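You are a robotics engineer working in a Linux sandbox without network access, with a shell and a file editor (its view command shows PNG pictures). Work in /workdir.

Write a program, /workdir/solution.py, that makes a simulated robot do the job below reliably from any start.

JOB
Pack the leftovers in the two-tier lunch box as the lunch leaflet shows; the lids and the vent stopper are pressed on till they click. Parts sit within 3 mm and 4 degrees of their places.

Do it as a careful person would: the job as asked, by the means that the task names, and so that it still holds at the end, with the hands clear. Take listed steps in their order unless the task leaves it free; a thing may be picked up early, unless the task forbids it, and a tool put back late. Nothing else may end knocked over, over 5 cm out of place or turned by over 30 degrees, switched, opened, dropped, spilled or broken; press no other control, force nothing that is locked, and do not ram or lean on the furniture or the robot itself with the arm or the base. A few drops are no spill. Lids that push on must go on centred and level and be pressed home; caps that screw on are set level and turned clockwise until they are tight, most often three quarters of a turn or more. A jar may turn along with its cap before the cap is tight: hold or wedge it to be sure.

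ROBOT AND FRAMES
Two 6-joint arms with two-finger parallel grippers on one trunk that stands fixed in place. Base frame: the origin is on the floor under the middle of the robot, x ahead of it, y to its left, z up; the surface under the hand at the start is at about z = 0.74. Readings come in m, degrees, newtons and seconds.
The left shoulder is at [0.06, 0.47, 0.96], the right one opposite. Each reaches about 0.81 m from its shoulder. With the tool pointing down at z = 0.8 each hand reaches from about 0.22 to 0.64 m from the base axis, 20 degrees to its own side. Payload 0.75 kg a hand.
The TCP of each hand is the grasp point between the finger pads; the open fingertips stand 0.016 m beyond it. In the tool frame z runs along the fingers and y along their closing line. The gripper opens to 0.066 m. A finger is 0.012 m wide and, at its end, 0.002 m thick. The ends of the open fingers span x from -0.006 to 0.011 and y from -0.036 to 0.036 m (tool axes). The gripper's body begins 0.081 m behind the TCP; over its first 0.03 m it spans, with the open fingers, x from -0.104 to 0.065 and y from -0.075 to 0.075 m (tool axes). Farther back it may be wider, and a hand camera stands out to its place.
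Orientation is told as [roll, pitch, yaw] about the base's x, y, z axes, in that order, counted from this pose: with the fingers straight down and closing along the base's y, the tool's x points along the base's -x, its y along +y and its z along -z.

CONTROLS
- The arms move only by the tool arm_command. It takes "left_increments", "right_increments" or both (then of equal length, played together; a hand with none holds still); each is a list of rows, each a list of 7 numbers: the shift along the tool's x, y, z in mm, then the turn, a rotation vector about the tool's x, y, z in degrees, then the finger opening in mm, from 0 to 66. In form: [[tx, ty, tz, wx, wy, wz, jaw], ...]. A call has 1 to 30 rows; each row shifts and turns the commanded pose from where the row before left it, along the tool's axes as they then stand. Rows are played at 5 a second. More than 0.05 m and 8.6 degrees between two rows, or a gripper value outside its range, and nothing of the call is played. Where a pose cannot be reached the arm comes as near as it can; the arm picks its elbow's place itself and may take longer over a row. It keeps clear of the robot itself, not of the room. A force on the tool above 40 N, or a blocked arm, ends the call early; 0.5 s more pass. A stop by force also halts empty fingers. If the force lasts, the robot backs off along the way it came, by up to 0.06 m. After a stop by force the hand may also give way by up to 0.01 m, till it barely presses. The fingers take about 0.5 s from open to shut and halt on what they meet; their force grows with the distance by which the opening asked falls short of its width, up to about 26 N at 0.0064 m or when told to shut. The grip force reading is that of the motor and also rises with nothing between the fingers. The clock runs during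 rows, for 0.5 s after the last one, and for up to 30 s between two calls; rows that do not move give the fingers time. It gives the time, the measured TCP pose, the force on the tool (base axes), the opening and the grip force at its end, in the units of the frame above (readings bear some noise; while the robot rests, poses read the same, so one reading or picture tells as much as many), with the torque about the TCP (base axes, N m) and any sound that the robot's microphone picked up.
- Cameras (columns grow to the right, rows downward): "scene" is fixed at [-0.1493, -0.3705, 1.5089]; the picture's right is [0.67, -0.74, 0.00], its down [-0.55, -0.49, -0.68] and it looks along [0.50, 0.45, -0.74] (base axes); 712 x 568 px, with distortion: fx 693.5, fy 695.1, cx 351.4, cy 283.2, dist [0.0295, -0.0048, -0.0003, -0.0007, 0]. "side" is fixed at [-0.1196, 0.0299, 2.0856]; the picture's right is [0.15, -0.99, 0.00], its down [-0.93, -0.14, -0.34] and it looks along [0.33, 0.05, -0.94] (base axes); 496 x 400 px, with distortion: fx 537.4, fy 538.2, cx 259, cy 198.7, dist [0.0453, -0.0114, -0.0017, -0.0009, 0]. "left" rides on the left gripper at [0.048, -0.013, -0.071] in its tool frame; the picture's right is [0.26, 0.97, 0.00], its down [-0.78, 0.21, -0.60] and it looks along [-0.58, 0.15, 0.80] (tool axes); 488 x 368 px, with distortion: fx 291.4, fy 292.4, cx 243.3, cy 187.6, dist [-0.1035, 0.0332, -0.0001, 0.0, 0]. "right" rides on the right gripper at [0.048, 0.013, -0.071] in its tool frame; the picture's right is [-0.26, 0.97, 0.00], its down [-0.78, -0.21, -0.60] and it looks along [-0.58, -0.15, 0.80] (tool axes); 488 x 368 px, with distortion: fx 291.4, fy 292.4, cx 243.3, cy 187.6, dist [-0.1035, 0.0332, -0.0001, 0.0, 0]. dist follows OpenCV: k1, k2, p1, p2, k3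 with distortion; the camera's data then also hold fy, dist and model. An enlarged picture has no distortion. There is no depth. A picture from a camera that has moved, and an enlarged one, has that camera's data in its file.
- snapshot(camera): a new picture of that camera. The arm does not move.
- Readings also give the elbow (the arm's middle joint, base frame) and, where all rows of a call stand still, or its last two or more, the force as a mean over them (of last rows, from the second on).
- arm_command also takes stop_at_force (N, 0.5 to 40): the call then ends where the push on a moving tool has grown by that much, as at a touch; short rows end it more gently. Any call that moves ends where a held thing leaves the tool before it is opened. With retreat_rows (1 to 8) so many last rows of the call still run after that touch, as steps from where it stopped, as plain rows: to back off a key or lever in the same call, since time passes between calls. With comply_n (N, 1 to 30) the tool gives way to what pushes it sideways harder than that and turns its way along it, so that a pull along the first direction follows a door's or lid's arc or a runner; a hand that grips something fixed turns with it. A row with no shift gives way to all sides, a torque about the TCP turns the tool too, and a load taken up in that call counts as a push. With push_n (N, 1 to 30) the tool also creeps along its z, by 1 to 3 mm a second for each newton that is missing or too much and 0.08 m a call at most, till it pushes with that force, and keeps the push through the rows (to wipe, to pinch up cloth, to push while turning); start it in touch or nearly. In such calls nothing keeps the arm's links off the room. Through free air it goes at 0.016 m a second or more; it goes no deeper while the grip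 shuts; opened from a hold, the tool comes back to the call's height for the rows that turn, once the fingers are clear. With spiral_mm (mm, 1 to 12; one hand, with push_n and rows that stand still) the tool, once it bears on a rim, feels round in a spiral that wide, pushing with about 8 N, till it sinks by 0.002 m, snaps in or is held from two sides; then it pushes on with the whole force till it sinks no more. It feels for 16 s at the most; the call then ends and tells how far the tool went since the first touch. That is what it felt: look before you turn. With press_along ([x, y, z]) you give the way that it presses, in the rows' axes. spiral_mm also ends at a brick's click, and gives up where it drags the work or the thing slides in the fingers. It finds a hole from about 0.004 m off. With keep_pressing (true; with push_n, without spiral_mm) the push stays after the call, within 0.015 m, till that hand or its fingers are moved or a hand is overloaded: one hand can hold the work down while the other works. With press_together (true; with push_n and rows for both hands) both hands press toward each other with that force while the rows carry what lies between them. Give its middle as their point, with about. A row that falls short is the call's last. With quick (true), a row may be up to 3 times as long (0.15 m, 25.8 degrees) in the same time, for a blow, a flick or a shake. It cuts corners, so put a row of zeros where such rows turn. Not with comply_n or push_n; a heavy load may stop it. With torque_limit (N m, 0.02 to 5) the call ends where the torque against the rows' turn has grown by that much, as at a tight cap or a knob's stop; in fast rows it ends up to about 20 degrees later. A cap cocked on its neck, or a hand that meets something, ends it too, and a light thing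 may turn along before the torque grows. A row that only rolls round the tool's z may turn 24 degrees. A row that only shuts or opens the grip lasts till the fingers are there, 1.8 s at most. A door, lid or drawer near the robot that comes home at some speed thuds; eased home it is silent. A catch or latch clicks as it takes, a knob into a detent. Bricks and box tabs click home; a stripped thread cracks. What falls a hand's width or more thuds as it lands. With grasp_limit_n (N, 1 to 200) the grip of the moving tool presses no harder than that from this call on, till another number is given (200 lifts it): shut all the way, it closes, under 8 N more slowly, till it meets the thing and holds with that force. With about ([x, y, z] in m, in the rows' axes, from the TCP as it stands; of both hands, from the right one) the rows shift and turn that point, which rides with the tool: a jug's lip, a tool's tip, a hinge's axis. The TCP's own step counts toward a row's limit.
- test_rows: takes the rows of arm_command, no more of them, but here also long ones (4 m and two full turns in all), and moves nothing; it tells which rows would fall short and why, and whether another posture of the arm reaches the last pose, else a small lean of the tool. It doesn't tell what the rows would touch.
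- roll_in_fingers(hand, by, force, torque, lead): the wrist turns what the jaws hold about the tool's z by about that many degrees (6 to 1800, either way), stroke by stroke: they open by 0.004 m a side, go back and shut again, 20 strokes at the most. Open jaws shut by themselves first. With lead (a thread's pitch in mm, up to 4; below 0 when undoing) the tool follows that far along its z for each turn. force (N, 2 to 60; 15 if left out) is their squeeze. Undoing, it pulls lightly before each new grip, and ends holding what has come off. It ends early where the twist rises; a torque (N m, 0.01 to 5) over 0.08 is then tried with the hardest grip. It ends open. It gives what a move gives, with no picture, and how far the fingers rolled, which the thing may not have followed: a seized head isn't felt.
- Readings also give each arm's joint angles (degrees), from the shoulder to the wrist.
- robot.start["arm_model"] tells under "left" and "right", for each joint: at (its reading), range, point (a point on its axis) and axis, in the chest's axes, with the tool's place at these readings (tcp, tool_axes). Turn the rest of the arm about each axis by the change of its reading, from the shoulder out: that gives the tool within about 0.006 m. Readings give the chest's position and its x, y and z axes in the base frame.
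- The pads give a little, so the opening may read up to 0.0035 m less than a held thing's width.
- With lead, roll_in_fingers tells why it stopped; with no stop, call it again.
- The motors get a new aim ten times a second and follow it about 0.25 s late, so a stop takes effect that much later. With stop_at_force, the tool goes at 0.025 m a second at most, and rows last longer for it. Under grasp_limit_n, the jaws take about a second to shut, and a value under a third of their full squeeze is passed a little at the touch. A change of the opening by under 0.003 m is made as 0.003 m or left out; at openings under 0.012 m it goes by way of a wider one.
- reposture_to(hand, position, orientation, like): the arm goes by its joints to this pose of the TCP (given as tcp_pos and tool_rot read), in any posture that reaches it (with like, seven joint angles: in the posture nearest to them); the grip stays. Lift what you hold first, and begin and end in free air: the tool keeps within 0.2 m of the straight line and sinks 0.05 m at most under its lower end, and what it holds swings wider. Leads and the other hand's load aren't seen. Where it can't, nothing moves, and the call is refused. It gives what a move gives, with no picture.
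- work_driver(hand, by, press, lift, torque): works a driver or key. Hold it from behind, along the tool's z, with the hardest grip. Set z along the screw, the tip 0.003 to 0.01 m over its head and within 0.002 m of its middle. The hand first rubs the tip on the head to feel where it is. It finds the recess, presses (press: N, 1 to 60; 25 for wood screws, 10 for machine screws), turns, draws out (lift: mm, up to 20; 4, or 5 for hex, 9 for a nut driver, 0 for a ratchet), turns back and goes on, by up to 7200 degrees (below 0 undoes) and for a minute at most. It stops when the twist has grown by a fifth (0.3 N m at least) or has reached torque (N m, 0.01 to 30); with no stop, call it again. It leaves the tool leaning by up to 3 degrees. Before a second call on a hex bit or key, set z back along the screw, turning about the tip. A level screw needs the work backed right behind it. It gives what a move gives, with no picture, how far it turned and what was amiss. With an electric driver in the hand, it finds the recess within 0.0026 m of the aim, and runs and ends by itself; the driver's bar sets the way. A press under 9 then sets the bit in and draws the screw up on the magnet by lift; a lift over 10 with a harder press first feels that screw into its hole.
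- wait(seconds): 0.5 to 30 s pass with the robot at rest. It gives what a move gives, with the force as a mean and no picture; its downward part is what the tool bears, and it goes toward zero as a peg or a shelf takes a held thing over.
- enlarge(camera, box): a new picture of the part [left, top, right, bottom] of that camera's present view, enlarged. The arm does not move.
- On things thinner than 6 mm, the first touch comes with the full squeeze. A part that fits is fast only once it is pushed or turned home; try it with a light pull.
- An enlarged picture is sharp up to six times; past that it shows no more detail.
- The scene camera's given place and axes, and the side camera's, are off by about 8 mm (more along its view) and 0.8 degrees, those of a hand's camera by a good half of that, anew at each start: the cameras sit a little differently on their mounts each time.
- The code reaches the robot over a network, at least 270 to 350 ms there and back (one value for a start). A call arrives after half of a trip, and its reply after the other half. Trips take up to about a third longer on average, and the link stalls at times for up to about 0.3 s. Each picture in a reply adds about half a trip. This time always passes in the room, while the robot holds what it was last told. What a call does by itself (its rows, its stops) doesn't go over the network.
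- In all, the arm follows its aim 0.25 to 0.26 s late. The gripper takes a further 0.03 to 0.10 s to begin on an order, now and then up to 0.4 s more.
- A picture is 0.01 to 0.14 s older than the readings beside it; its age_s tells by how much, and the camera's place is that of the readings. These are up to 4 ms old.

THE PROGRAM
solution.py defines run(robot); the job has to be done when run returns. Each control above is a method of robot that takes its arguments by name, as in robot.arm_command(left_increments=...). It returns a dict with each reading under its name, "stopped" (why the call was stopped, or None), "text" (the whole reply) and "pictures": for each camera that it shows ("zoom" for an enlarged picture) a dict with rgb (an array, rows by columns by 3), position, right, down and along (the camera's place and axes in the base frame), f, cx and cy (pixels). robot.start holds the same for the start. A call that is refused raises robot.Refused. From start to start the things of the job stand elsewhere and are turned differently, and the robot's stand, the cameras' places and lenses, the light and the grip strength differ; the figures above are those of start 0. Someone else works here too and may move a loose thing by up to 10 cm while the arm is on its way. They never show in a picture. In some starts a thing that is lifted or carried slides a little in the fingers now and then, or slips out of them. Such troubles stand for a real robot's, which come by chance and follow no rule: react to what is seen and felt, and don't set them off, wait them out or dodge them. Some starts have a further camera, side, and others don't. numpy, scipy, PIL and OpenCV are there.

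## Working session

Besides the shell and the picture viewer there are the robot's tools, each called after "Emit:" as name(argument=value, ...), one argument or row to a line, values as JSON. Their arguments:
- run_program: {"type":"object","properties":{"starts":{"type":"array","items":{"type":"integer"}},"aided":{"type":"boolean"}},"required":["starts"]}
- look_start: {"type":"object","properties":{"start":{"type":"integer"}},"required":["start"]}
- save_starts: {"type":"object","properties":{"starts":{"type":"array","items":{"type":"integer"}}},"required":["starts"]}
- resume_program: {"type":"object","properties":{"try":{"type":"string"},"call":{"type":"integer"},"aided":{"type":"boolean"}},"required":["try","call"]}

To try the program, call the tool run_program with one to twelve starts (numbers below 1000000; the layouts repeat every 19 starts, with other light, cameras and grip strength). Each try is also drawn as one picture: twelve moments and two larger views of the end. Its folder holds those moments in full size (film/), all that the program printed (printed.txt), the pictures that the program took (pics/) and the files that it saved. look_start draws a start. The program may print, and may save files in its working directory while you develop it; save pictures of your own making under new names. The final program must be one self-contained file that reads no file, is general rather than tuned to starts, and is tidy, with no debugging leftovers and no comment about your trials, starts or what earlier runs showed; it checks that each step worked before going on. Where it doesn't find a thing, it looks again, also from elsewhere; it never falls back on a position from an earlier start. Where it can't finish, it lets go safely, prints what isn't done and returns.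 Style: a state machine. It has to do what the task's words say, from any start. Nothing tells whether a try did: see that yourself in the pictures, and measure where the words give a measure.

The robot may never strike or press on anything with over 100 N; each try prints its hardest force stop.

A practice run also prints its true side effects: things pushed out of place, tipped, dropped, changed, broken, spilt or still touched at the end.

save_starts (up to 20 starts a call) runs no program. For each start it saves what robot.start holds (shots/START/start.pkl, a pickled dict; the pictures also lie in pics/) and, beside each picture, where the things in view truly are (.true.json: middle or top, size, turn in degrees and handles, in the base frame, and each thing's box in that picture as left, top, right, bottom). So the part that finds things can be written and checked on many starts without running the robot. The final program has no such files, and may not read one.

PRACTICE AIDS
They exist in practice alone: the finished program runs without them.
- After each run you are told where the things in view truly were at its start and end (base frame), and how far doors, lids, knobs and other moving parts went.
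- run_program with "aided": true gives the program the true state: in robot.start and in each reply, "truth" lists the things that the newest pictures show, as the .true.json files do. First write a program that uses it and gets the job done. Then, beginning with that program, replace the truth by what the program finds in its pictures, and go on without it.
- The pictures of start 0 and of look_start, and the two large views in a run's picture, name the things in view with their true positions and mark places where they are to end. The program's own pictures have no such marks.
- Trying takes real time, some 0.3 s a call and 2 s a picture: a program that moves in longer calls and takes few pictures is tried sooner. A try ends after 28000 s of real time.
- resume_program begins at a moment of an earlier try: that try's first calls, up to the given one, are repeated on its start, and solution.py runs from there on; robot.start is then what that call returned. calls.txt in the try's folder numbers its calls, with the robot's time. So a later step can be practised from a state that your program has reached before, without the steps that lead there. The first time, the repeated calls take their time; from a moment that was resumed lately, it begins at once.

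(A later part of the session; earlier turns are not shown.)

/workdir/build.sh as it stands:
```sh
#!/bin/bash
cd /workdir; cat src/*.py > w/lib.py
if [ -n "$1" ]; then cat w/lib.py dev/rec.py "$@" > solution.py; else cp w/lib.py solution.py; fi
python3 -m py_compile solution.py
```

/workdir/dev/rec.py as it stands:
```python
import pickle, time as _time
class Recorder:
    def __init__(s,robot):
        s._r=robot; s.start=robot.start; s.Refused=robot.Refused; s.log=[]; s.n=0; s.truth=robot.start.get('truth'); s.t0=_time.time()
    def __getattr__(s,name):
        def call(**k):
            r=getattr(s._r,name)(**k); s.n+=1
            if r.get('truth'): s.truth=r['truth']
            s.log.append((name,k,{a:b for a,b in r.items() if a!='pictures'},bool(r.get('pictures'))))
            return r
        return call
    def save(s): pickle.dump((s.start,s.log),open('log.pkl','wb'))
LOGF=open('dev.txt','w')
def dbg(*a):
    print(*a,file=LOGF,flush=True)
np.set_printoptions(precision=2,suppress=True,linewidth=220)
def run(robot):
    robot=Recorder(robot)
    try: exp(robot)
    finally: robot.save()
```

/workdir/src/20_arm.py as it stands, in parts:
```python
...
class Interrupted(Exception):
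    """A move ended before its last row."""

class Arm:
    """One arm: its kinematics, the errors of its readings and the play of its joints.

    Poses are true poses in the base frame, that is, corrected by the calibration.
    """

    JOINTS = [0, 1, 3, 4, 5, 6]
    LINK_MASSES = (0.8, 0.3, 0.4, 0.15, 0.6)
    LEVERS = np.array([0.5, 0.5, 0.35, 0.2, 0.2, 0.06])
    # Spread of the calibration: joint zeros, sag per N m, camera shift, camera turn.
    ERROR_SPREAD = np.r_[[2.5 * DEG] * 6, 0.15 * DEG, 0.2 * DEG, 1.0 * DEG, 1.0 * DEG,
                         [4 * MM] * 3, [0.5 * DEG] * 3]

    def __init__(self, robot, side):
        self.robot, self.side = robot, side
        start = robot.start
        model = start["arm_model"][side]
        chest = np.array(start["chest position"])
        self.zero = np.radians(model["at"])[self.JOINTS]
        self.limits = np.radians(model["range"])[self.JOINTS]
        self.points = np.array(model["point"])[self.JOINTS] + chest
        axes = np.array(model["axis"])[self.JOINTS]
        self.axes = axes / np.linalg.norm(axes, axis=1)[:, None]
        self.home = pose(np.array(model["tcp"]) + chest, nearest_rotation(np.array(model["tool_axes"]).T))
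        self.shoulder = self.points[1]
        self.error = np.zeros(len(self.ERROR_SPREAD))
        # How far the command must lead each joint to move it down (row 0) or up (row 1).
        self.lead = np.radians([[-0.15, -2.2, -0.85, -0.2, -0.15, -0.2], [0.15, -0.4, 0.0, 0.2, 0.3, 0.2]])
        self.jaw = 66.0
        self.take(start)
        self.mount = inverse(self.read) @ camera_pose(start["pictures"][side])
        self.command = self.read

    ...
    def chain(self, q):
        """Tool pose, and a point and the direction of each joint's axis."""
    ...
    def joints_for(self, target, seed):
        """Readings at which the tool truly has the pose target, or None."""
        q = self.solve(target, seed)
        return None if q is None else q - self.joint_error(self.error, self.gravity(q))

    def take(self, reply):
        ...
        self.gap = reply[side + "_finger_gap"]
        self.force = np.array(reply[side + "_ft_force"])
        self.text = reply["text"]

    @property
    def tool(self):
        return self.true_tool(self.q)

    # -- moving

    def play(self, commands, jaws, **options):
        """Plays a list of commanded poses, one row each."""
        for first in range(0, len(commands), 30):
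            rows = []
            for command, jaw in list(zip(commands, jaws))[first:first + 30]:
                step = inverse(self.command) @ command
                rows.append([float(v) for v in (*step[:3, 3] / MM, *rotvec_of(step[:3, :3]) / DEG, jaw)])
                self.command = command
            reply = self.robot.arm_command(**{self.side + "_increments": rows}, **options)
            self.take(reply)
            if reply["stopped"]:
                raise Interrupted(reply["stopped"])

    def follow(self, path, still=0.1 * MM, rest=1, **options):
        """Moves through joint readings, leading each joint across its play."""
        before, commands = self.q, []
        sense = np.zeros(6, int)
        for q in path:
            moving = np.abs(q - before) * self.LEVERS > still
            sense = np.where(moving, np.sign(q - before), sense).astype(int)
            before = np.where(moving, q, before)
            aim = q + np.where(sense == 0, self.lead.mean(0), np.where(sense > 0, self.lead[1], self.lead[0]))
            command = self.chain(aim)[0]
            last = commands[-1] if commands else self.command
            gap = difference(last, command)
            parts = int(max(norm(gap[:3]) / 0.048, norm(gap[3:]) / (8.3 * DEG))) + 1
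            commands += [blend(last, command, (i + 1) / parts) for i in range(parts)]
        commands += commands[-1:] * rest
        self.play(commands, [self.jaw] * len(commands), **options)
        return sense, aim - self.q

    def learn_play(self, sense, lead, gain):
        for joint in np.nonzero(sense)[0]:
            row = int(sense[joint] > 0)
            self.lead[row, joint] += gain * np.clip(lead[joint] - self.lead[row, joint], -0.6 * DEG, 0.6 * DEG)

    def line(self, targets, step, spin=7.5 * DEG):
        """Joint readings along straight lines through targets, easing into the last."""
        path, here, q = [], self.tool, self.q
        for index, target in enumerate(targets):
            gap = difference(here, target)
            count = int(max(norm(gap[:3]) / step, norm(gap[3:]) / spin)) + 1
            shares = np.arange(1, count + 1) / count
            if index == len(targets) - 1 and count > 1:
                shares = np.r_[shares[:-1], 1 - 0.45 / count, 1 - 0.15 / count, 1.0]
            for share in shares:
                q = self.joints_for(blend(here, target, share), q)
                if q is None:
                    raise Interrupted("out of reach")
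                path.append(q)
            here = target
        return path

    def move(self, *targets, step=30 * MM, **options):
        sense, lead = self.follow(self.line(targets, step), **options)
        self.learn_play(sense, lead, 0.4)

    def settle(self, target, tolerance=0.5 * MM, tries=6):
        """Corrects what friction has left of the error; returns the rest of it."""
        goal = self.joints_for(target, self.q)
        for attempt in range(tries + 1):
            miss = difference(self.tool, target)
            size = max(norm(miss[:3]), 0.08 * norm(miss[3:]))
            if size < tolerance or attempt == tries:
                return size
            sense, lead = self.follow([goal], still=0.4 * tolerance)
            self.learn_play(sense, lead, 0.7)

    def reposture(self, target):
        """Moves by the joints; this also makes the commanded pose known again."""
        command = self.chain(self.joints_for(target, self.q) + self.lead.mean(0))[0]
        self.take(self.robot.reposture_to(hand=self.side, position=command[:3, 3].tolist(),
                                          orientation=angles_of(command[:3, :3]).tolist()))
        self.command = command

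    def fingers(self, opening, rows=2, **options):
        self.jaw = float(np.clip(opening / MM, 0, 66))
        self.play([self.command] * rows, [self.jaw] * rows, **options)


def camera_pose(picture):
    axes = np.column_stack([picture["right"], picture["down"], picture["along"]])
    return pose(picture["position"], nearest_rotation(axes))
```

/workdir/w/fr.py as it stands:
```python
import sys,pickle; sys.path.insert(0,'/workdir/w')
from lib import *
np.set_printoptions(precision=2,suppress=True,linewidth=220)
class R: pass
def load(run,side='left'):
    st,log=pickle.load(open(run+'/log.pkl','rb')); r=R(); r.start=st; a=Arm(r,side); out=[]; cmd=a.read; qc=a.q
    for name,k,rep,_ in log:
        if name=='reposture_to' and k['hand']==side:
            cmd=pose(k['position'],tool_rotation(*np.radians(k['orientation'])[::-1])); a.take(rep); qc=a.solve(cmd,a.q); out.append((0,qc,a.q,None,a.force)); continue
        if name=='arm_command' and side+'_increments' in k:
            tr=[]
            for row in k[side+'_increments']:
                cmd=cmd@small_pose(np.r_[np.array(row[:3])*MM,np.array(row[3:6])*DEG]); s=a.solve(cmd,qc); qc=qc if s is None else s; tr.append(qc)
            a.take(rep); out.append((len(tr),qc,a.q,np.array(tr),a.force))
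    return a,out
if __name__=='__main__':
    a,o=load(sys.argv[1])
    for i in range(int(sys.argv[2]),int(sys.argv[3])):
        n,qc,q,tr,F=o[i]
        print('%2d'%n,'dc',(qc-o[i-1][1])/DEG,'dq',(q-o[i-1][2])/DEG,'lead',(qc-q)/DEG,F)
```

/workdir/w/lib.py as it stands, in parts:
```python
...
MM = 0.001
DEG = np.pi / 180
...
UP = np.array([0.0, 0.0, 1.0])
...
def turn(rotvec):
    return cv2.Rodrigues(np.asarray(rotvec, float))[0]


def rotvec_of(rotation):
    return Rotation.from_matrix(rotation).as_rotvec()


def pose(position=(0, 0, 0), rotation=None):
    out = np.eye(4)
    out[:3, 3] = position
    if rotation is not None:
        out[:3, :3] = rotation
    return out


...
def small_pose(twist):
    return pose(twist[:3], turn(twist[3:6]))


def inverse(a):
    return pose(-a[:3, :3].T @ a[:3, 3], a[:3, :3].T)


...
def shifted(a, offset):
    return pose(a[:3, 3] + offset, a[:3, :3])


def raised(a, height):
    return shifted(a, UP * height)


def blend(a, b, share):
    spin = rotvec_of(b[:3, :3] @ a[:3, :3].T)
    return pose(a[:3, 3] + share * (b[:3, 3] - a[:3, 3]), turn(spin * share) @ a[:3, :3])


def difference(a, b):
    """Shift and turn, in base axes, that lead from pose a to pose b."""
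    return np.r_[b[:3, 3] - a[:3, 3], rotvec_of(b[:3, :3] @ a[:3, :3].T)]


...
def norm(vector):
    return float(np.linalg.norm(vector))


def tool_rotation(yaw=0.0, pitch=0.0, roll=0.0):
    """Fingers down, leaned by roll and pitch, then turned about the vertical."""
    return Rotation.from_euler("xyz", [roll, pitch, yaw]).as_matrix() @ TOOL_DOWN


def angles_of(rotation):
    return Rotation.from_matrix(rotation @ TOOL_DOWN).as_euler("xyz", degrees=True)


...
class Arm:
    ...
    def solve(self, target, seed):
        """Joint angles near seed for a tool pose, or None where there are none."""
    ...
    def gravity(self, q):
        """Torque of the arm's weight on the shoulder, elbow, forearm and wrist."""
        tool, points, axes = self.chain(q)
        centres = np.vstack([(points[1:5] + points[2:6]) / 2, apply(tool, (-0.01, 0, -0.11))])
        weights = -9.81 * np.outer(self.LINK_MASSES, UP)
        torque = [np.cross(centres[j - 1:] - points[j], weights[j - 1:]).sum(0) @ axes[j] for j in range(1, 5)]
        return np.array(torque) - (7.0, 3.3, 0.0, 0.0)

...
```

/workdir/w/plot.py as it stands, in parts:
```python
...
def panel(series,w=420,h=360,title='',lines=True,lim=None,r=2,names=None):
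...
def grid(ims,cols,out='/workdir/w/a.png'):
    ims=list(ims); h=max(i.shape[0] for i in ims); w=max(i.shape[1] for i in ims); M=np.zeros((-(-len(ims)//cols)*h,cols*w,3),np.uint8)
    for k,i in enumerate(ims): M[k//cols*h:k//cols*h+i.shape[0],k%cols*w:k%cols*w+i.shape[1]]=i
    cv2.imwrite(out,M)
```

```bash
cd /workdir && python3 - <<'E'
s=open('src/20_arm.py').read()
a=s.index("    # -- moving"); b=s.index("def camera_pose")
new='''    # -- moving

    def play(self, commands, **options):
        """Plays a list of commanded poses, one row each."""
        for first in range(0, len(commands), 30):
            rows = []
            for command in commands[first:first + 30]:
                step = inverse(self.command) @ command
                shift, spin = np.round(step[:3, 3] / MM, 1), np.round(rotvec_of(step[:3, :3]) / DEG, 2)
                rows.append([*shift.tolist(), *spin.tolist(), self.jaw])
                self.command = self.command @ pose(shift * MM, turn(spin * DEG))
            reply = self.robot.arm_command(**{self.side + "_increments": rows}, **options)
            self.take(reply)
            if reply["stopped"]:
                raise Interrupted(reply["stopped"])

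    def follow(self, path, still=0.15 * MM, **options):
        """Moves through joint readings, leading each joint across its play, and slackens at the end."""
        before, aims = self.q, []
        sense = np.zeros(6)
        for q in path:
            moving = np.abs(q - before) * self.LEVERS > still
            sense = np.where(moving, np.sign(q - before), sense)
            before = np.where(moving, q, before)
            aims.append(q + self.slack + sense * self.PLAY)
        aims += [aims[-1], aims[-1], path[-1] + self.slack]
        commands, last = [], self.command
        for aim in aims:
            command = self.chain(aim)[0]
            gap = difference(last, command)
            parts = int(max(norm(gap[:3]) / 0.048, norm(gap[3:]) / (8.3 * DEG))) + 1
            commands += [blend(last, command, (i + 1) / parts) for i in range(parts)]
            last = command
        self.play(commands, **options)

    def within_limits(self, q):
        return bool(np.all((q > self.limits[:, 0] + 3 * DEG) & (q < self.limits[:, 1] - 3 * DEG)))

    def stretch(self, start, target, q, step):
        """Joint readings along a straight line, or None where the arm cannot follow it."""
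        gap = difference(start, target)
        count = int(max(norm(gap[:3]) / step, norm(gap[3:]) / (7.5 * DEG))) + 1
        path = []
        for share in np.arange(1, count + 1) / count:
            q = self.joints_for(blend(start, target, share), q)
            if q is None or not self.within_limits(q):
                return None
            path.append(q)
        return path

    def line(self, targets, step):
        """Joint readings through targets; turns the long way round where the wrist needs it."""
        path, here = [self.q], self.tool
        for target in targets:
            part = self.stretch(here, target, path[-1], step)
            if part is None:
                middle = blend(here, target, 0.5)
                middle[:3, :3] = turn(UP * np.pi) @ middle[:3, :3]
                first = self.stretch(here, middle, path[-1], step)
                second = first and self.stretch(middle, target, first[-1], step)
                if not second:
                    raise OutOfReach()
                part = first + second
            path += part
            here = target
        if norm((path[-1] - path[-2]) * self.LEVERS) > 8 * MM:
            path.insert(-1, 0.25 * path[-2] + 0.75 * path[-1])
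        return path[1:]

    def move(self, *targets, step=30 * MM, **options):
        self.follow(self.line(targets, step), **options)

    def settle(self, target, tolerance=0.6 * MM, tries=5):
        """Corrects what friction has left of the error; returns the rest of it."""
        goal = self.joints_for(target, self.q)
        for attempt in range(tries + 1):
            miss = difference(self.tool, target)
            size = max(norm(miss[:2]), 0.7 * abs(miss[2]), 0.06 * norm(miss[3:]))
            if size < tolerance * (1 + 0.15 * attempt) or attempt == tries:
                return size
            self.follow([goal], still=0.6 * tolerance)

    def reposture(self, target):
        """Moves by the joints; this also makes the commanded pose known again."""
        q = self.joints_for(target, self.q)
        command = self.chain(q + self.slack)[0]
        position, angles = np.round(command[:3, 3], 4), np.round(angles_of(command[:3, :3]), 1)
        self.take(self.robot.reposture_to(hand=self.side, position=position.tolist(), orientation=angles.tolist(),
                                          like=np.insert(q / DEG, 2, 0.0).tolist()))
        self.command = pose(position, tool_rotation(*np.radians(angles)[::-1]))

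    def fingers(self, opening, rows=2, **options):
        self.jaw = round(float(np.clip(opening / MM, 0, 66)), 1)
        self.play([self.command] * rows, **options)


'''
s=s[:a]+new+s[b:]
s=s.replace('''        # How far the command must lead each joint to move it down (row 0) or up (row 1).
        self.lead = np.radians([[-0.15, -2.2, -0.85, -0.2, -0.15, -0.2], [0.15, -0.4, 0.0, 0.2, 0.3, 0.2]])
''','''        # Command less reading at which no joint strains against its friction.
        self.slack = np.radians([0.0, -1.15, -0.34, 0.0, 0.0, 0.0])
''')
s=s.replace('''    # Spread of the calibration''','''    # How far the command must lead each joint to move it.
    PLAY = np.radians([0.12, 1.03, 0.48, 0.17, 0.3, 0.15])
    # Spread of the calibration''')
s=s.replace('''class Arm:''','''class OutOfReach(Exception):
    """The arm cannot follow a line."""


class Arm:''')
open('src/20_arm.py','w').write(s)
E
cat > dev/e3.py <<'E'
def exp(robot):
    A={s:Arm(robot,s) for s in ('left','right')}
    def P(x,y,z,yaw=0,pitch=0,roll=0): return pose((x,y,z),tool_rotation(yaw*DEG,pitch*DEG,roll*DEG))
    a=A['right']; rng=np.random.default_rng(1); a.reposture(P(.4,-.3,.95))
    for it in range(14):
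        v=P(rng.uniform(.25,.42),rng.uniform(-.25,-.02),.93,rng.uniform(-180,180),rng.uniform(-10,10),rng.uniform(-10,10))
        try:
            for name,t,st in (('far',v,30),('down',raised(v,-.04),8),('small',shifted(raised(v,-.04),rng.normal(size=3)*.002),8)):
                a.move(t,step=st*MM); d=difference(a.tool,t); n=robot.n; e=a.settle(t); dbg(name,d[:3]*1e3,d[3:]/DEG,'settle',robot.n-n,round(e*1e3,2))
            a.move(v)
        except OutOfReach: dbg('oor')
        except Interrupted as e: dbg('int',e); a.reposture(a.tool)
    a.jaw=0; T=P(.55,-.45,.80); a.move(raised(T,.1),T)
    def show(tag): d=difference(a.read,a.command); dbg(tag,a.read[:3,3]*1e3,angles_of(a.read[:3,:3]),'cmd-read',d[:3]*1e3,d[3:]/DEG,'F',a.force)
    c0=a.command
    try:
        for k in range(1,30):
            a.play([raised(c0,-.005*k)]*2); show(k)
            if a.force[2]>28 or a.force[2]<-28: break
    except Interrupted as e: dbg(e,a.text)
    a.play([blend(a.command,c0,k/10) for k in range(1,11)]); show('up'); a.reposture(T); show('rep')
    try: a.play([raised(a.command,-.004*k) for k in range(1,30)],stop_at_force=6)
    except Interrupted as e: dbg(e)
    dbg(a.text); show('stop'); z=a.tool
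    a.play([a.command]*2); show('still')
    a.play([raised(a.command,.005*k) for k in range(1,5)]); show('up20'); a.reposture(raised(z,.004)); show('rep')
    try: a.play([a.command]*15,push_n=20)
    except Interrupted as e: dbg(e)
    dbg(a.text); show('push')
    a.play([a.command]*2); show('still')
    a.play([raised(a.command,.005*k) for k in range(1,5)]); show('up20')
    a.play([raised(a.command,.01*k) for k in range(1,5)]); show('up60')
E
./build.sh dev/e3.py
```

```text
(no output)
```

Emit:
run_program(
  starts=[0],
  aided=true,
)

```text
start 0: the program ran to its end; ended at 323 s after 154 calls; force stops 0; side effects: none; picture: runs/012_start0/film.png
truly, at the start (base frame, m): lower lunch box tier middle [0.365, 0.129, 0.767], turned -92.0 degrees; upper lunch box tier middle [0.426, 0.37, 0.771], turned -90.0 degrees; divider middle [0.27, 0.513, 0.762], turned -90.0 degrees; leftover chicken piece middle [0.233, -0.055, 0.755], turned -95.0 degrees; leftover spinach clump middle [0.306, -0.038, 0.752], turned -90.0 degrees; rice ball middle [0.306, -0.172, 0.76], turned -90.0 degrees; sauce pot middle [0.384, -0.038, 0.757], turned -90.0 degrees; fluted cup middle [0.463, -0.04, 0.755], turned -90.0 degrees; small plum middle [0.446, -0.179, 0.759], turned 1.0 degrees; divider middle [0.426, 0.513, 0.762], turned -90.0 degrees; leftover chicken piece middle [0.233, -0.16, 0.755], turned -85.0 degrees; leftover spinach clump middle [0.306, -0.106, 0.752], turned -10.0 degrees; rice ball middle [0.294, -0.26, 0.76], turned 44.0 degrees; sauce pot middle [0.384, -0.106, 0.757], turned -90.0 degrees; fluted cup middle [0.565, -0.13, 0.751], turned -6.0 degrees; small plum middle [0.463, -0.246, 0.759], turned -90.0 degrees
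truly, at the end (base frame, m): lower lunch box tier middle [0.365, 0.129, 0.767], turned -92.0 degrees; upper lunch box tier middle [0.426, 0.37, 0.771], turned -90.0 degrees; divider middle [0.27, 0.513, 0.762], turned -90.0 degrees; leftover chicken piece middle [0.233, -0.055, 0.755], turned -95.0 degrees; leftover spinach clump middle [0.306, -0.038, 0.752], turned -90.0 degrees; rice ball middle [0.306, -0.172, 0.76], turned -90.0 degrees; sauce pot middle [0.384, -0.038, 0.757], turned -90.0 degrees; fluted cup middle [0.463, -0.04, 0.755], turned -90.0 degrees; small plum middle [0.446, -0.179, 0.759], turned 1.0 degrees; divider middle [0.426, 0.513, 0.762], turned -90.0 degrees; leftover chicken piece middle [0.233, -0.16, 0.755], turned -85.0 degrees; leftover spinach clump middle [0.306, -0.106, 0.752], turned -10.0 degrees; rice ball middle [0.294, -0.26, 0.76], turned 44.0 degrees; sauce pot middle [0.384, -0.106, 0.757], turned -90.0 degrees; fluted cup middle [0.565, -0.13, 0.751], turned -6.0 degrees; small plum middle [0.463, -0.246, 0.759], turned -90.0 degrees
```

```bash
cd /workdir && sed 's/  */ /g' runs/012_start0/dev.txt | grep -v "^left\|elbow\|chest\|joint" | cut -c1-330
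```

```text
oor
far [-0.47 0.14 -1.5 ] [-0.17 0.19 -0.04] settle 2 0.69
down [0.53 0.54 0.2 ] [-0.06 -0.01 -0.14] settle 1 0.59
small [ 0.11 1.07 -0.8 ] [-0.06 -0.01 -0.04] settle 2 0.63
far [ 0.09 0.02 -0.7 ] [-0.02 0.1 0.04] settle 0 0.49
down [-0.51 -0.28 -0.1 ] [-0.15 0.04 0.14] settle 0 0.59
small [-0.06 -1. -1.09] [-0.15 0.04 0.14] settle 3 0.76
far [0.38 0.2 3.1 ] [ 0.27 -0.2 -0.04] settle 5 1.04
down [0.88 1.3 2.2 ] [ 0.27 -0.2 -0.04] settle 1 0.45
small [-0.08 0.44 0.98] [ 0.25 -0.1 -0.04] settle 4 0.68
far [-0.56 -0.11 0.8 ] [ 0.15 -0.19 0.09] settle 0 0.57
down [ 1.14 -0.11 3.1 ] [ 0.19 -0.33 -0.03] settle 5 1.05
small [-0.06 0.73 4.12] [ 0.27 -0.38 -0.14] settle 2 0.64
far [0.15 0.18 3.2 ] [ 0.11 -0.18 0.01] settle 4 0.67
down [0.55 0.28 2.7 ] [ 0.12 -0.28 0. ] settle 5 1.26
small [0.24 0.15 0.89] [ 0. -0.09 0.12] settle 2 0.56
far [-0.36 0.56 3.1 ] [ 0.3 -0.09 0.04] settle 5 1.19
down [0.04 1.26 2.8 ] [ 0.27 0.01 -0.15] settle 1 0.63
small [0.23 0.51 2.06] [ 0.18 -0.01 -0.15] settle 3 0.74
far [ 0.52 -0.2 1.5 ] [ 0.22 -0.16 0.01] settle 2 0.77
down [0.32 0.5 4.5 ] [ 0.28 -0.37 0.01] settle 5 3.36
small [0.36 0.74 5.39] [ 0.38 -0.39 -0.08] settle 5 3.35
far [ 0.12 -0.1 -0.3 ] [0.17 0.21 0.23] settle 0 0.37
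down [0.02 0.4 0.8 ] [ 0.06 -0.08 0.06] settle 0 0.56
small [-0.27 -0.45 -0.6 ] [ 0.06 -0.08 0.06] settle 0 0.53
far [-0.34 -0.31 0.3 ] [ 0.03 -0.07 0.02] settle 0 0.46
down [0.66 0.09 1.9 ] [ 0.04 -0.16 0.02] settle 2 0.62
small [0.4 0.27 1.71] [ 0.03 -0.07 0.12] settle 2 0.71
far [-0.16 0.66 1.9 ] [ 0.23 -0.01 -0.09] settle 1 0.65
down [-0.36 0.06 0.9 ] [ 0.21 -0.11 -0. ] settle 2 0.57
small [0.6 1.18 2.3 ] [ 0.3 -0.13 -0. ] settle 2 0.35
far [ 0.15 -0.39 0.4 ] [0.33 0.16 0.18] settle 0 0.42
down [0.65 0.41 0.8 ] [ 0.24 -0.02 0.08] settle 3 0.83
small [-0.27 0.12 -0.4 ] [-0.16 0.06 0.09] settle 0 0.3
far [0.94 1.2 0.6 ] [ 0.19 -0.21 0.42] settle 1 0.6
down [1.04 1.1 1.2 ] [ 0.19 -0.21 -0.08] settle 2 0.66
small [-0.14 -0.25 -0.16] [-0. -0.18 -0.08] settle 0 0.29
far [-0.39 -0.16 -0.1 ] [-0.03 0.15 -0.21] settle 0 0.42
down [ 0.21 -0.16 0.4 ] [ 0.03 0.03 -0.13] settle 0 0.28
small [ 0.48 0.17 -0.31] [ 0. -0.07 -0.04] settle 0 0.51
1 [ 550.1 -450.3 797.4] [-0.1 -0.2 0.1] cmd-read [5.13 0.55 9.05] [ 0.17 -1.29 -0.1 ] F [-0.7 0.5 1.6]
2 [ 552.1 -450.2 797.5] [ 0. -0.8 0.1] cmd-read [3.06 0.45 3.94] [ 0.07 -0.69 -0.1 ] F [-0.7 0.3 1.9]
3 [ 553.1 -450.1 793.4] [-0. -1. 0.1] cmd-read [2.09 0.36 3.04] [ 0.07 -0.49 -0.1 ] F [ 1.7 -0.1 2.3]
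4 [ 553.6 -450.4 788.7] [ 0. -1.1 0.1] cmd-read [1.62 0.66 2.74] [ 0.06 -0.39 -0.1 ] F [ 1.8 -0.4 2.5]
5 [ 552.9 -450.2 783.3] [-0. -1. 0.1] cmd-read [2.35 0.47 3.14] [ 0.07 -0.49 -0.1 ] F [-0.6 0.3 2.9]
6 [ 553. -450.2 778.5] [ 0. -0.9 0.1] cmd-read [2.18 0.47 2.94] [ 0.07 -0.59 -0.1 ] F [ 0.3 -0.1 2.5]
7 [ 553.3 -450.3 773.4] [ 0. -1. 0.] cmd-read [1.91 0.58 3.04] [ 0.06 -0.49 0. ] F [0.5 0.2 1.8]
8 [ 553.1 -450.5 768.3] [ 0. -1. 0.] cmd-read [2.14 0.79 3.14] [ 0.06 -0.49 0. ] F [0.9 0.3 2.9]
9 [ 553.1 -450.4 763.6] [ 0. -1. 0.] cmd-read [2.07 0.59 2.83] [ 0.06 -0.49 0. ] F [ 1.4 -0.3 1.8]
10 [ 553.3 -450.4 758.6] [ 0. -1.1 0. ] cmd-read [1.9 0.6 2.83] [ 0.06 -0.39 0. ] F [ 1.8 -1.4 3.3]
11 [ 553.1 -450.3 755.9] [ 0. -1.1 0. ] cmd-read [2.13 0.5 0.53] [ 0.06 -0.39 0. ] F [-1.6 -0.2 9. ]
12 [ 553.3 -450.3 755.7] [ 0. -1.1 0. ] cmd-read [ 1.86 0.51 -4.27] [ 0.06 -0.39 0. ] F [-6.1 -1.2 15.4]
13 [ 553.4 -450.4 755.5] [ 0. -1.2 0. ] cmd-read [ 1.79 0.61 -9.07] [ 0.06 -0.29 0. ] F [-11.3 -0.2 22.6]
14 [ 553.4 -450.6 755.4] [ 0. -1.2 0. ] cmd-read [ 1.82 0.82 -13.97] [ 0.06 -0.29 0. ] F [-17.2 -2. 28.5]
up [ 544.3 -450.6 785.9] [0. 1.4 0. ] cmd-read [10.9 0.84 25.55] [ 0.06 -2.89 -0. ] F [ 0. 0.3 -4.4]
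rep [ 544.6 -450.6 786.4] [0. 1.4 0. ] cmd-read [10.6 0.8 25. ] [ 0.1 -2.9 0. ] F [ 0.7 -0.1 -3.6]
stopped in row 16 (right hand): the force on the tool changed by as much as was asked; the commanded pose now lies on the row's line, as far along as the tool got
time_s: 311.1
right_tcp_pos: [0.5532, -0.4505, 0.7559]
right_tool_rot: [0.0, -1.1, 0.0]
right_ft_force: [-2.9, -0.4, 3.1]
right_moment: [0.04, -0.07, -0.02]
right_finger_gap: 0.0
right_gripper_force: 19.4
stopped in row 16 (right hand): the force on the tool changed by as much as was asked; the commanded pose now lies on the row's line, as far along as the tool got
stop [ 553.2 -450.5 755.9] [ 0. -1.1 0. ] cmd-read [ 2.04 0.7 -60.54] [ 0.1 -0.4 0. ] F [-2.9 -0.4 3.1]
still [ 553.2 -450.5 756. ] [ 0. -1. 0.] cmd-read [ 2.04 0.7 -60.64] [ 0.1 -0.5 0. ] F [-2.2 -0.4 1. ]
up20 [ 548.8 -450.4 762. ] [-0.1 0.3 0.1] cmd-read [ 6.41 0.57 -46.63] [ 0.2 -1.8 -0.1] F [ 2.7 0.2 -4. ]
rep [ 553.4 -450.5 761.9] [ 0. -1.1 0. ] cmd-read [5.9 0.2 9.4] [ 0.1 -1.5 0. ] F [1.1 0.4 1.2]
time_s: 318.8
right_tcp_pos: [0.5553, -0.4505, 0.7554]
right_tool_rot: [0.0, -1.5, 0.1]
right_ft_force: [-14.9, -0.3, 19.5]
right_mean force: [-14.53, -0.72, 18.66]
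right_moment: [0.01, 0.27, -0.04]
right_finger_gap: 0.0
right_gripper_force: 18.2
push [ 555.3 -450.5 755.4] [-0. -1.5 0.1] cmd-read [ 4. 0.2 15.9] [ 0.1 -1.1 -0.1] F [-14.9 -0.3 19.5]
still [ 555.3 -450.5 755.4] [-0. -1.5 0.1] cmd-read [ 4. 0.2 15.9] [ 0.1 -1.1 -0.1] F [-14.7 -1.1 19.5]
up20 [ 552.6 -450.5 756.2] [ 0. -0.7 0.1] cmd-read [ 6.69 0.17 35.12] [ 0.1 -1.9 -0.1] F [-1.5 -1.1 -1.3]
up60 [ 548.7 -450.4 786.1] [-0.1 0.6 0.1] cmd-read [10.58 0.1 45.26] [ 0.2 -3.2 -0.1] F [-0.3 -0.4 -2.9]
```

```bash
cd /workdir
cat > w/fr7.py <<'E'
from fr import *
from plot import *
import glob
S={j:[[],[]] for j in range(6)}
for run in sorted(glob.glob('runs/008_*'))+['runs/012_start0']:
    st,log=pickle.load(open(run+'/log.pkl','rb')); r=R(); r.start=st
    for side in(('left',) if '008' in run else ('right',)):
        a=Arm(r,side); cmd=a.read; qc=a.q
        for name,k,rep,_ in log[:132 if '012' in run else 999]:
            if name=='reposture_to' and k['hand']==side: cmd=pose(k['position'],tool_rotation(*np.radians(k['orientation'])[::-1])); a.take(rep); qc=a.solve(cmd,a.q)
            if name=='arm_command' and side+'_increments' in k:
                tr=[qc]; q0=a.q
                for row in np.array(k[side+"_increments"]):
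                    cmd=cmd@small_pose(np.r_[row[:3].round(1)*MM,row[3:6].round(2)*DEG]); s=a.solve(cmd,tr[-1]); tr.append(tr[-1] if s is None else s)
                a.take(rep); qc=tr[-1]
                if len(tr)<8 or rep['stopped']: continue
                e=tr[-2]; d=e-tr[-7 if '012' in run else -5]; g=np.r_[0,a.gravity(a.q),0]+[0,7,3.3,0,0,0]
                for j in range(6):
                    if abs(d[j])>.4*DEG and abs(a.q[j]-q0[j])>1*DEG and abs(e[j]-a.q[j])<4*DEG: S[j][int(d[j]>0)].append((g[j] if 0<j<5 else a.q[j],(e[j]-a.q[j])/DEG,'012' in run))
ims=[]
for j in range(6):
    se=[]
    for u in(0,1):
        v=np.array(S[j][u]); c=np.polyfit(v[:,0],v[:,1],1); print(j,u,len(v),c,(np.polyval(c,v[:,0])-v[:,1]).std().round(2)); se+= [(v[v[:,2]==w,0],v[v[:,2]==w,1]) for w in(0,1)]
    ims.append(panel(se,lines=False,title=str(j)))
grid(ims,3)
E
./build.sh; python3 w/fr7.py
```

```text
0 0 35 [-0.14 -0.05] 0.12
0 1 49 [0.01 0.13] 0.08
1 0 41 [-0.27 -0.63] 0.15
1 1 102 [-0.08  0.29] 0.14
2 0 53 [-0.63  1.35] 0.21
2 1 92 [-0.1   0.35] 0.21
3 0 57 [-0.65 -0.1 ] 0.11
3 1 29 [-0.99  0.11] 0.16
4 0 89 [-0.14 -0.18] 0.22
4 1 53 [-1.51  0.19] 0.2
5 0 60 [-0.01 -0.21] 0.19
5 1 46 [0.01 0.2 ] 0.14
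```

View /workdir/w/a.png

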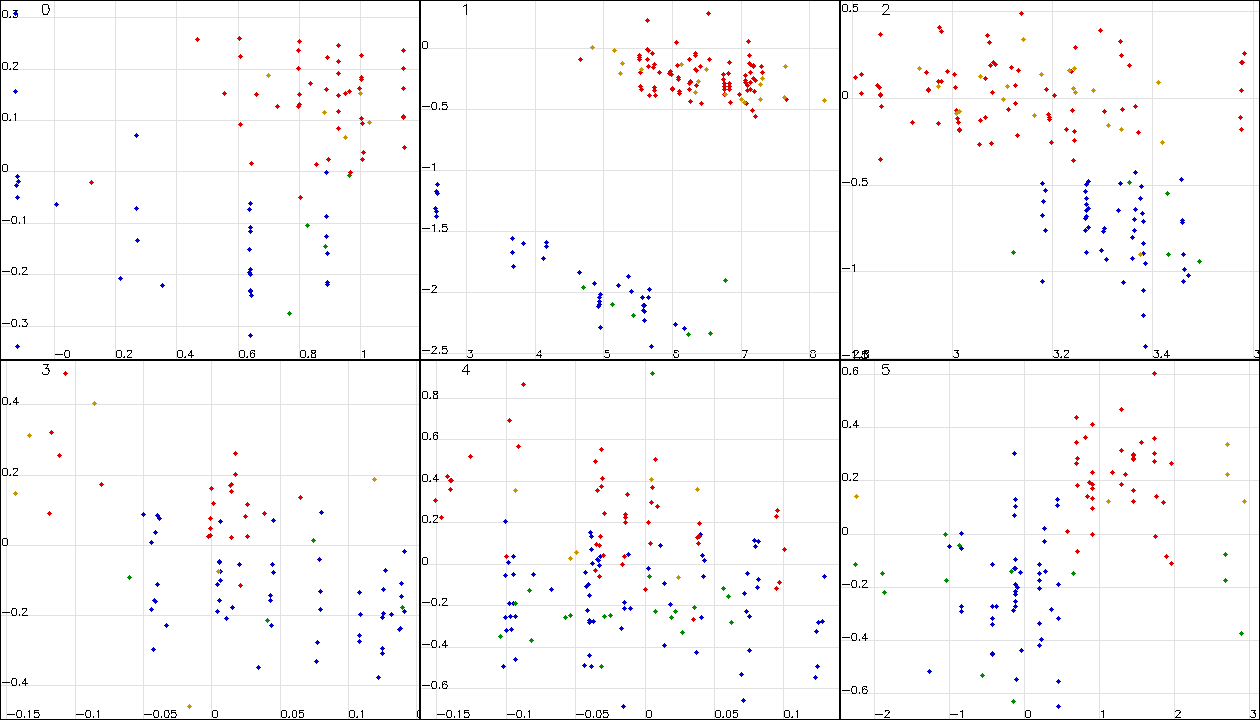

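```bash
cd /workdir && python3 - <<'E'
s=open('src/20_arm.py').read()
s=s.replace('''        # Command less reading at which no joint strains against its friction.
        self.slack = np.radians([0.0, -1.15, -0.34, 0.0, 0.0, 0.0])
''','''        # What each joint has lately needed beyond its usual lead, moving down (row 0) and up (row 1).
        self.trim = np.zeros((2, 6))
''')
s=s.replace('''    # How far the command must lead each joint to move it.
    PLAY = np.radians([0.12, 1.03, 0.48, 0.17, 0.3, 0.15])
''','''    # A joint rests at its command less the sag, give or take the play. Both grow with its load (per N m).
    SAG = np.radians([[0.0, -1.39, -0.34, 0.0, 0.0, 0.0], [0.0, -0.175, -0.11, -0.5, -0.5, 0.0]])
    PLAY = np.radians([[0.12, 1.12, 0.46, 0.16, 0.27, 0.16], [0.0, 0.095, 0.06, 0.0, 0.0, 0.0]])
''')
s=s.replace('''            aims.append(q + self.slack + sense * self.PLAY)
        aims += [aims[-1], aims[-1], path[-1] + self.slack]
''','''            aims.append(self.aim_for(q, sense))
        aims += [aims[-1], aims[-1], self.aim_for(path[-1])]
''')
s=s.replace('''        self.play(commands, **options)

    def within''','''        self.play(commands, **options)
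        led = np.array([sense < 0, sense > 0])
        self.trim = np.clip(self.trim + 0.4 * led * (path[-1] - self.q), -0.35 * DEG, 0.35 * DEG)

    def within''')
s=s.replace('''    def follow(self''','''    def aim_for(self, q, sense=np.zeros(6)):
        """Commanded joints that take the arm to q, each joint coming up (1), down (-1) or resting (0)."""
        load = np.r_[0.0, self.gravity(q), 0.0]
        sag, play = self.SAG[0] + self.SAG[1] * load, self.PLAY[0] + self.PLAY[1] * load
        return q + sag + sense * play + np.select([sense < 0, sense > 0], self.trim, self.trim.mean(0))

    def follow(self''')
s=s.replace("self.chain(q + self.slack)[0]","self.chain(self.aim_for(q))[0]")
s=s.replace('''        self.follow(self.line(targets, step), **options)''','''        self.trim *= 0.6
        self.follow(self.line(targets, step), **options)''')
open('src/20_arm.py','w').write(s)
E
./build.sh; python3 - <<'E'
import pickle
st,log=pickle.load(open('/workdir/runs/008_start4/log.pkl','rb'))
for t in st['truth'][:9]: print(t)
print(st['arm_model']['left']['range'])
E
cat w/study.py | head -40
```

```text
{'name': 'lower lunch box tier', 'centre': [0.329, 0.091, 0.767], 'size': [0.196, 0.13, 0.054], 'yaw': -90.0, 'tilt': 0, 'foot_top_z': [0.74, 0.794]}
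{'name': 'upper lunch box tier', 'centre': [0.426, 0.32, 0.771], 'size': [0.196, 0.13, 0.054], 'yaw': -90.0, 'tilt': 0, 'foot_top_z': [0.744, 0.798]}
{'name': 'divider', 'centre': [0.27, 0.463, 0.762], 'size': [0.02, 0.123, 0.036], 'yaw': -90.0, 'tilt': 0, 'foot_top_z': [0.744, 0.78]}
{'name': 'leftover chicken piece', 'centre': [0.233, -0.105, 0.755], 'size': [0.07, 0.04, 0.022], 'yaw': -95.0, 'tilt': 0, 'foot_top_z': [0.744, 0.766]}
{'name': 'leftover spinach clump', 'centre': [0.306, -0.088, 0.752], 'size': [0.033, 0.033, 0.016], 'yaw': -90.0, 'tilt': 0, 'foot_top_z': [0.744, 0.76]}
{'name': 'rice ball', 'centre': [0.306, -0.222, 0.76], 'size': [0.042, 0.042, 0.032], 'yaw': -90.0, 'tilt': 0, 'foot_top_z': [0.744, 0.776]}
{'name': 'sauce pot', 'centre': [0.44, -0.075, 0.757], 'size': [0.038, 0.038, 0.026], 'yaw': 167.0, 'tilt': 0, 'foot_top_z': [0.744, 0.77]}
{'name': 'fluted cup', 'centre': [0.545, -0.19, 0.751], 'size': [0.049, 0.047, 0.023], 'yaw': -80.0, 'tilt': 0, 'foot_top_z': [0.74, 0.763]}
{'name': 'small plum', 'centre': [0.444, -0.24, 0.759], 'size': [0.031, 0.031, 0.03], 'yaw': 9.0, 'tilt': 0, 'foot_top_z': [0.744, 0.774]}
[[-175.0, 175.0], [-104.0, 70.0], [0.0, 0.0], [2.0, 178.0], [-175.0, 175.0], [-105.0, 126.0], [-175.0, 175.0]]
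import pickle, sys, numpy as np, cv2
from scipy.spatial.transform import Rotation as Rot
from scipy.optimize import least_squares
from scipy import ndimage as ndi
np.set_printoptions(precision=2,suppress=True,linewidth=200)
R0=np.diag([-1.,1,-1])
def Rof(rpy): return Rot.from_euler('xyz',rpy,degrees=True).as_matrix()@R0
def TT(R,p):
    T=np.eye(4);T[:3,:3]=R;T[:3,3]=p;return T
def ortho(R):
    u,_,v=np.linalg.svd(R);return u@v
def rv(w): return cv2.Rodrigues(np.array(w,float))[0]
def lg(R): return Rot.from_matrix(R).as_rotvec()
def EXP(x): return TT(rv(x[3:6]),x[:3])
J=[0,1,3,4,5,6]
class Kin:
    def __init__(s,m):
        s.q0=np.radians(m['at'])[J]; s.P=np.array(m['point'])[J]+[0,0,0.96]; s.A=np.array(m['axis'])[J]; s.A/=np.linalg.norm(s.A,axis=1)[:,None]
        s.T0=TT(ortho(np.array(m['tool_axes']).T),np.array(m['tcp'])+[0,0,0.96])
    def fk(s,q,full=False):
        T=np.eye(4);P=[];A=[];Ts=[]
        for i in range(6):
            P.append(T[:3,:3]@s.P[i]+T[:3,3]);A.append(T[:3,:3]@s.A[i])
            R=rv(s.A[i]*(q[i]-s.q0[i])); T=T@TT(R,s.P[i]-R@s.P[i]); Ts.append(T)
        T=T@s.T0
        return (T,np.array(P),np.array(A)) if full else T
    def ik(s,T,q):
        q=q.copy()
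        for _ in range(20):
            F,P,A=s.fk(q,True); e=np.r_[T[:3,3]-F[:3,3],lg(T[:3,:3]@F[:3,:3].T)]
            q+=np.linalg.solve(np.vstack([np.cross(A,F[:3,3]-P).T,A.T]),e)
            if abs(e).max()<1e-7:break
        return q
def camT(p): return TT(ortho(np.c_[p['right'],p['down'],p['along']]),p['position'])
def rrect(a,b,r,n=5):
    P=[]
    for k,(sx,sy) in enumerate([(1,1),(-1,1),(-1,-1),(1,-1)]):
        t=np.radians(np.linspace(0,90,n)+90*k); P.append(np.c_[sx*(a-r)+r*np.cos(t),sy*(b-r)+r*np.sin(t)])
    return np.vstack(P)
def prism(ring,z0,z1): return np.vstack([np.c_[ring,np.full(len(ring),z)] for z in (z0,z1)])
```

```bash
cd /workdir && cat > w/data.py <<'E'
import sys,pickle,json,glob,os; sys.path.insert(0,'/workdir/w')
from lib import *
from plot import *
np.set_printoptions(precision=2,suppress=True,linewidth=220)
class R: pass
def pictures(run):
    """start, arms, list of (side, picture dict, reply, kwargs, call index)"""
    st,log=pickle.load(open(run+'/log.pkl','rb')); r=R(); r.start=st; arms={s:Arm(r,s) for s in('left','right')}
    files=[f for f in sorted(glob.glob(run+'/pics/*.png'),key=lambda f:int(os.path.basename(f).split('_')[0])) if not os.path.basename(f).startswith('000')]; out=[]; last=st; n=0
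    for i,(name,k,rep,p) in enumerate(log):
        if 'left_tcp_pos' in rep: last=rep
        if p:
            f=files[n]; n+=1; j=json.load(open(f[:-3]+'json')); j['rgb']=cv2.imread(f)[:,:,::-1].copy(); j['file']=f; j['truth']=rep.get('truth'); out.append((k['camera'],j,last,k,i))
    return st,arms,out
E
python3 - <<'E'
import sys; sys.path.insert(0,'/workdir/w')
from data import *
# things off the tray
for s in range(19):
    tr={}
    for f in glob.glob(f'/workdir/shots/{s}/pics/*.true.json'):
        j=json.load(open(f)); j=j['things'] if isinstance(j,dict) else j
        for t in j: tr[(t['name'],tuple(t['centre']))]=t
    print(s,[(t['name'].split()[-1],t['centre'][:2],t.get('tilt')) for t in tr.values() if t['foot_top_z'][0]!=0.744 and not t['name'].startswith('lower')])
ims=[]
for run in sorted(glob.glob('/workdir/runs/008*')):
    st,arms,P=pictures(run)
    for side in('left','right'):
        px=np.vstack([p[1]['rgb'].reshape(-1,3) for p in P if p[0]==side]).astype(np.float32)
        px=px[(px.max(1)<245)&(px.max(1)>70)]; u=np.log(px[:,0]+5)-np.log(px[:,1]+5); v=np.log(px[:,2]+5)-np.log(px[:,1]+5)
        H=ndimage.gaussian_filter(np.histogram2d(u,v,bins=(np.arange(-.4,.8,.005),np.arange(-1.2,.3,.005)))[0],2)
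        def mode(u0,u1,v0,v1):
            h=H[int((u0+.4)/.005):int((u1+.4)/.005),int((v0+1.2)/.005):int((v1+1.2)/.005)]; i=np.unravel_index(h.argmax(),h.shape); return np.array([u0+i[0]*.005,v0+i[1]*.005])
        print(run[-7:],side,'wood',mode(.05,.5,-.9,-.25),'grey',mode(-.15,.15,-.15,.2))
        ims.append(cv2.applyColorMap((np.log1p(H.T[::-1])*30).clip(0,255).astype(np.uint8),cv2.COLORMAP_JET))
grid(ims,6)
E
```

```text
0 [('cup', [0.565, -0.13], 0)]
1 [('cup', [0.6, -0.223], 0)]
2 [('divider', [0.537, 0.509], 90), ('cup', [0.555, -0.253], 0)]
3 [('cup', [0.6, -0.112], 0), ('cup', [0.689, -0.168], 0)]
4 [('cup', [0.545, -0.19], 0), ('cup', [0.646, -0.241], 0)]
5 [('cup', [0.551, -0.162], 0)]
6 [('cup', [0.547, -0.111], 0)]
7 []
8 [('cup', [0.634, -0.207], 0)]
9 [('cup', [0.562, -0.223], 0)]
10 [('cup', [0.661, -0.142], 0)]
11 [('cup', [0.637, -0.203], 0)]
12 [('cup', [0.561, -0.263], 0)]
13 [('cup', [0.571, -0.104], 0)]
14 [('cup', [0.567, -0.289], 0)]
15 []
16 [('cup', [0.61, -0.102], 0)]
17 [('cup', [0.554, -0.136], 0)]
18 [('cup', [0.611, -0.311], 0)]
start11 left wood [ 0.12 -0.27] grey [-0.07  0.04]
start11 right wood [ 0.11 -0.32] grey [-0.08  0.04]
start18 left wood [ 0.14 -0.29] grey [-0.01  0.  ]
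start18 right wood [ 0.15 -0.35] grey [-0.04  0.02]
_start2 left wood [ 0.21 -0.44] grey [ 0.   -0.02]
_start2 right wood [ 0.23 -0.48] grey [ 0.03 -0.03]
_start4 left wood [ 0.15 -0.33] grey [-0.02 -0.01]
_start4 right wood [ 0.17 -0.4 ] grey [-0.03  0.01]
_start7 left wood [ 0.17 -0.32] grey [-0.01  0.  ]
_start7 right wood [ 0.17 -0.36] grey [-0.01  0.  ]
_start9 left wood [ 0.22 -0.42] grey [ 0.06 -0.1 ]
_start9 right wood [ 0.24 -0.51] grey [ 0.04 -0.06]
```

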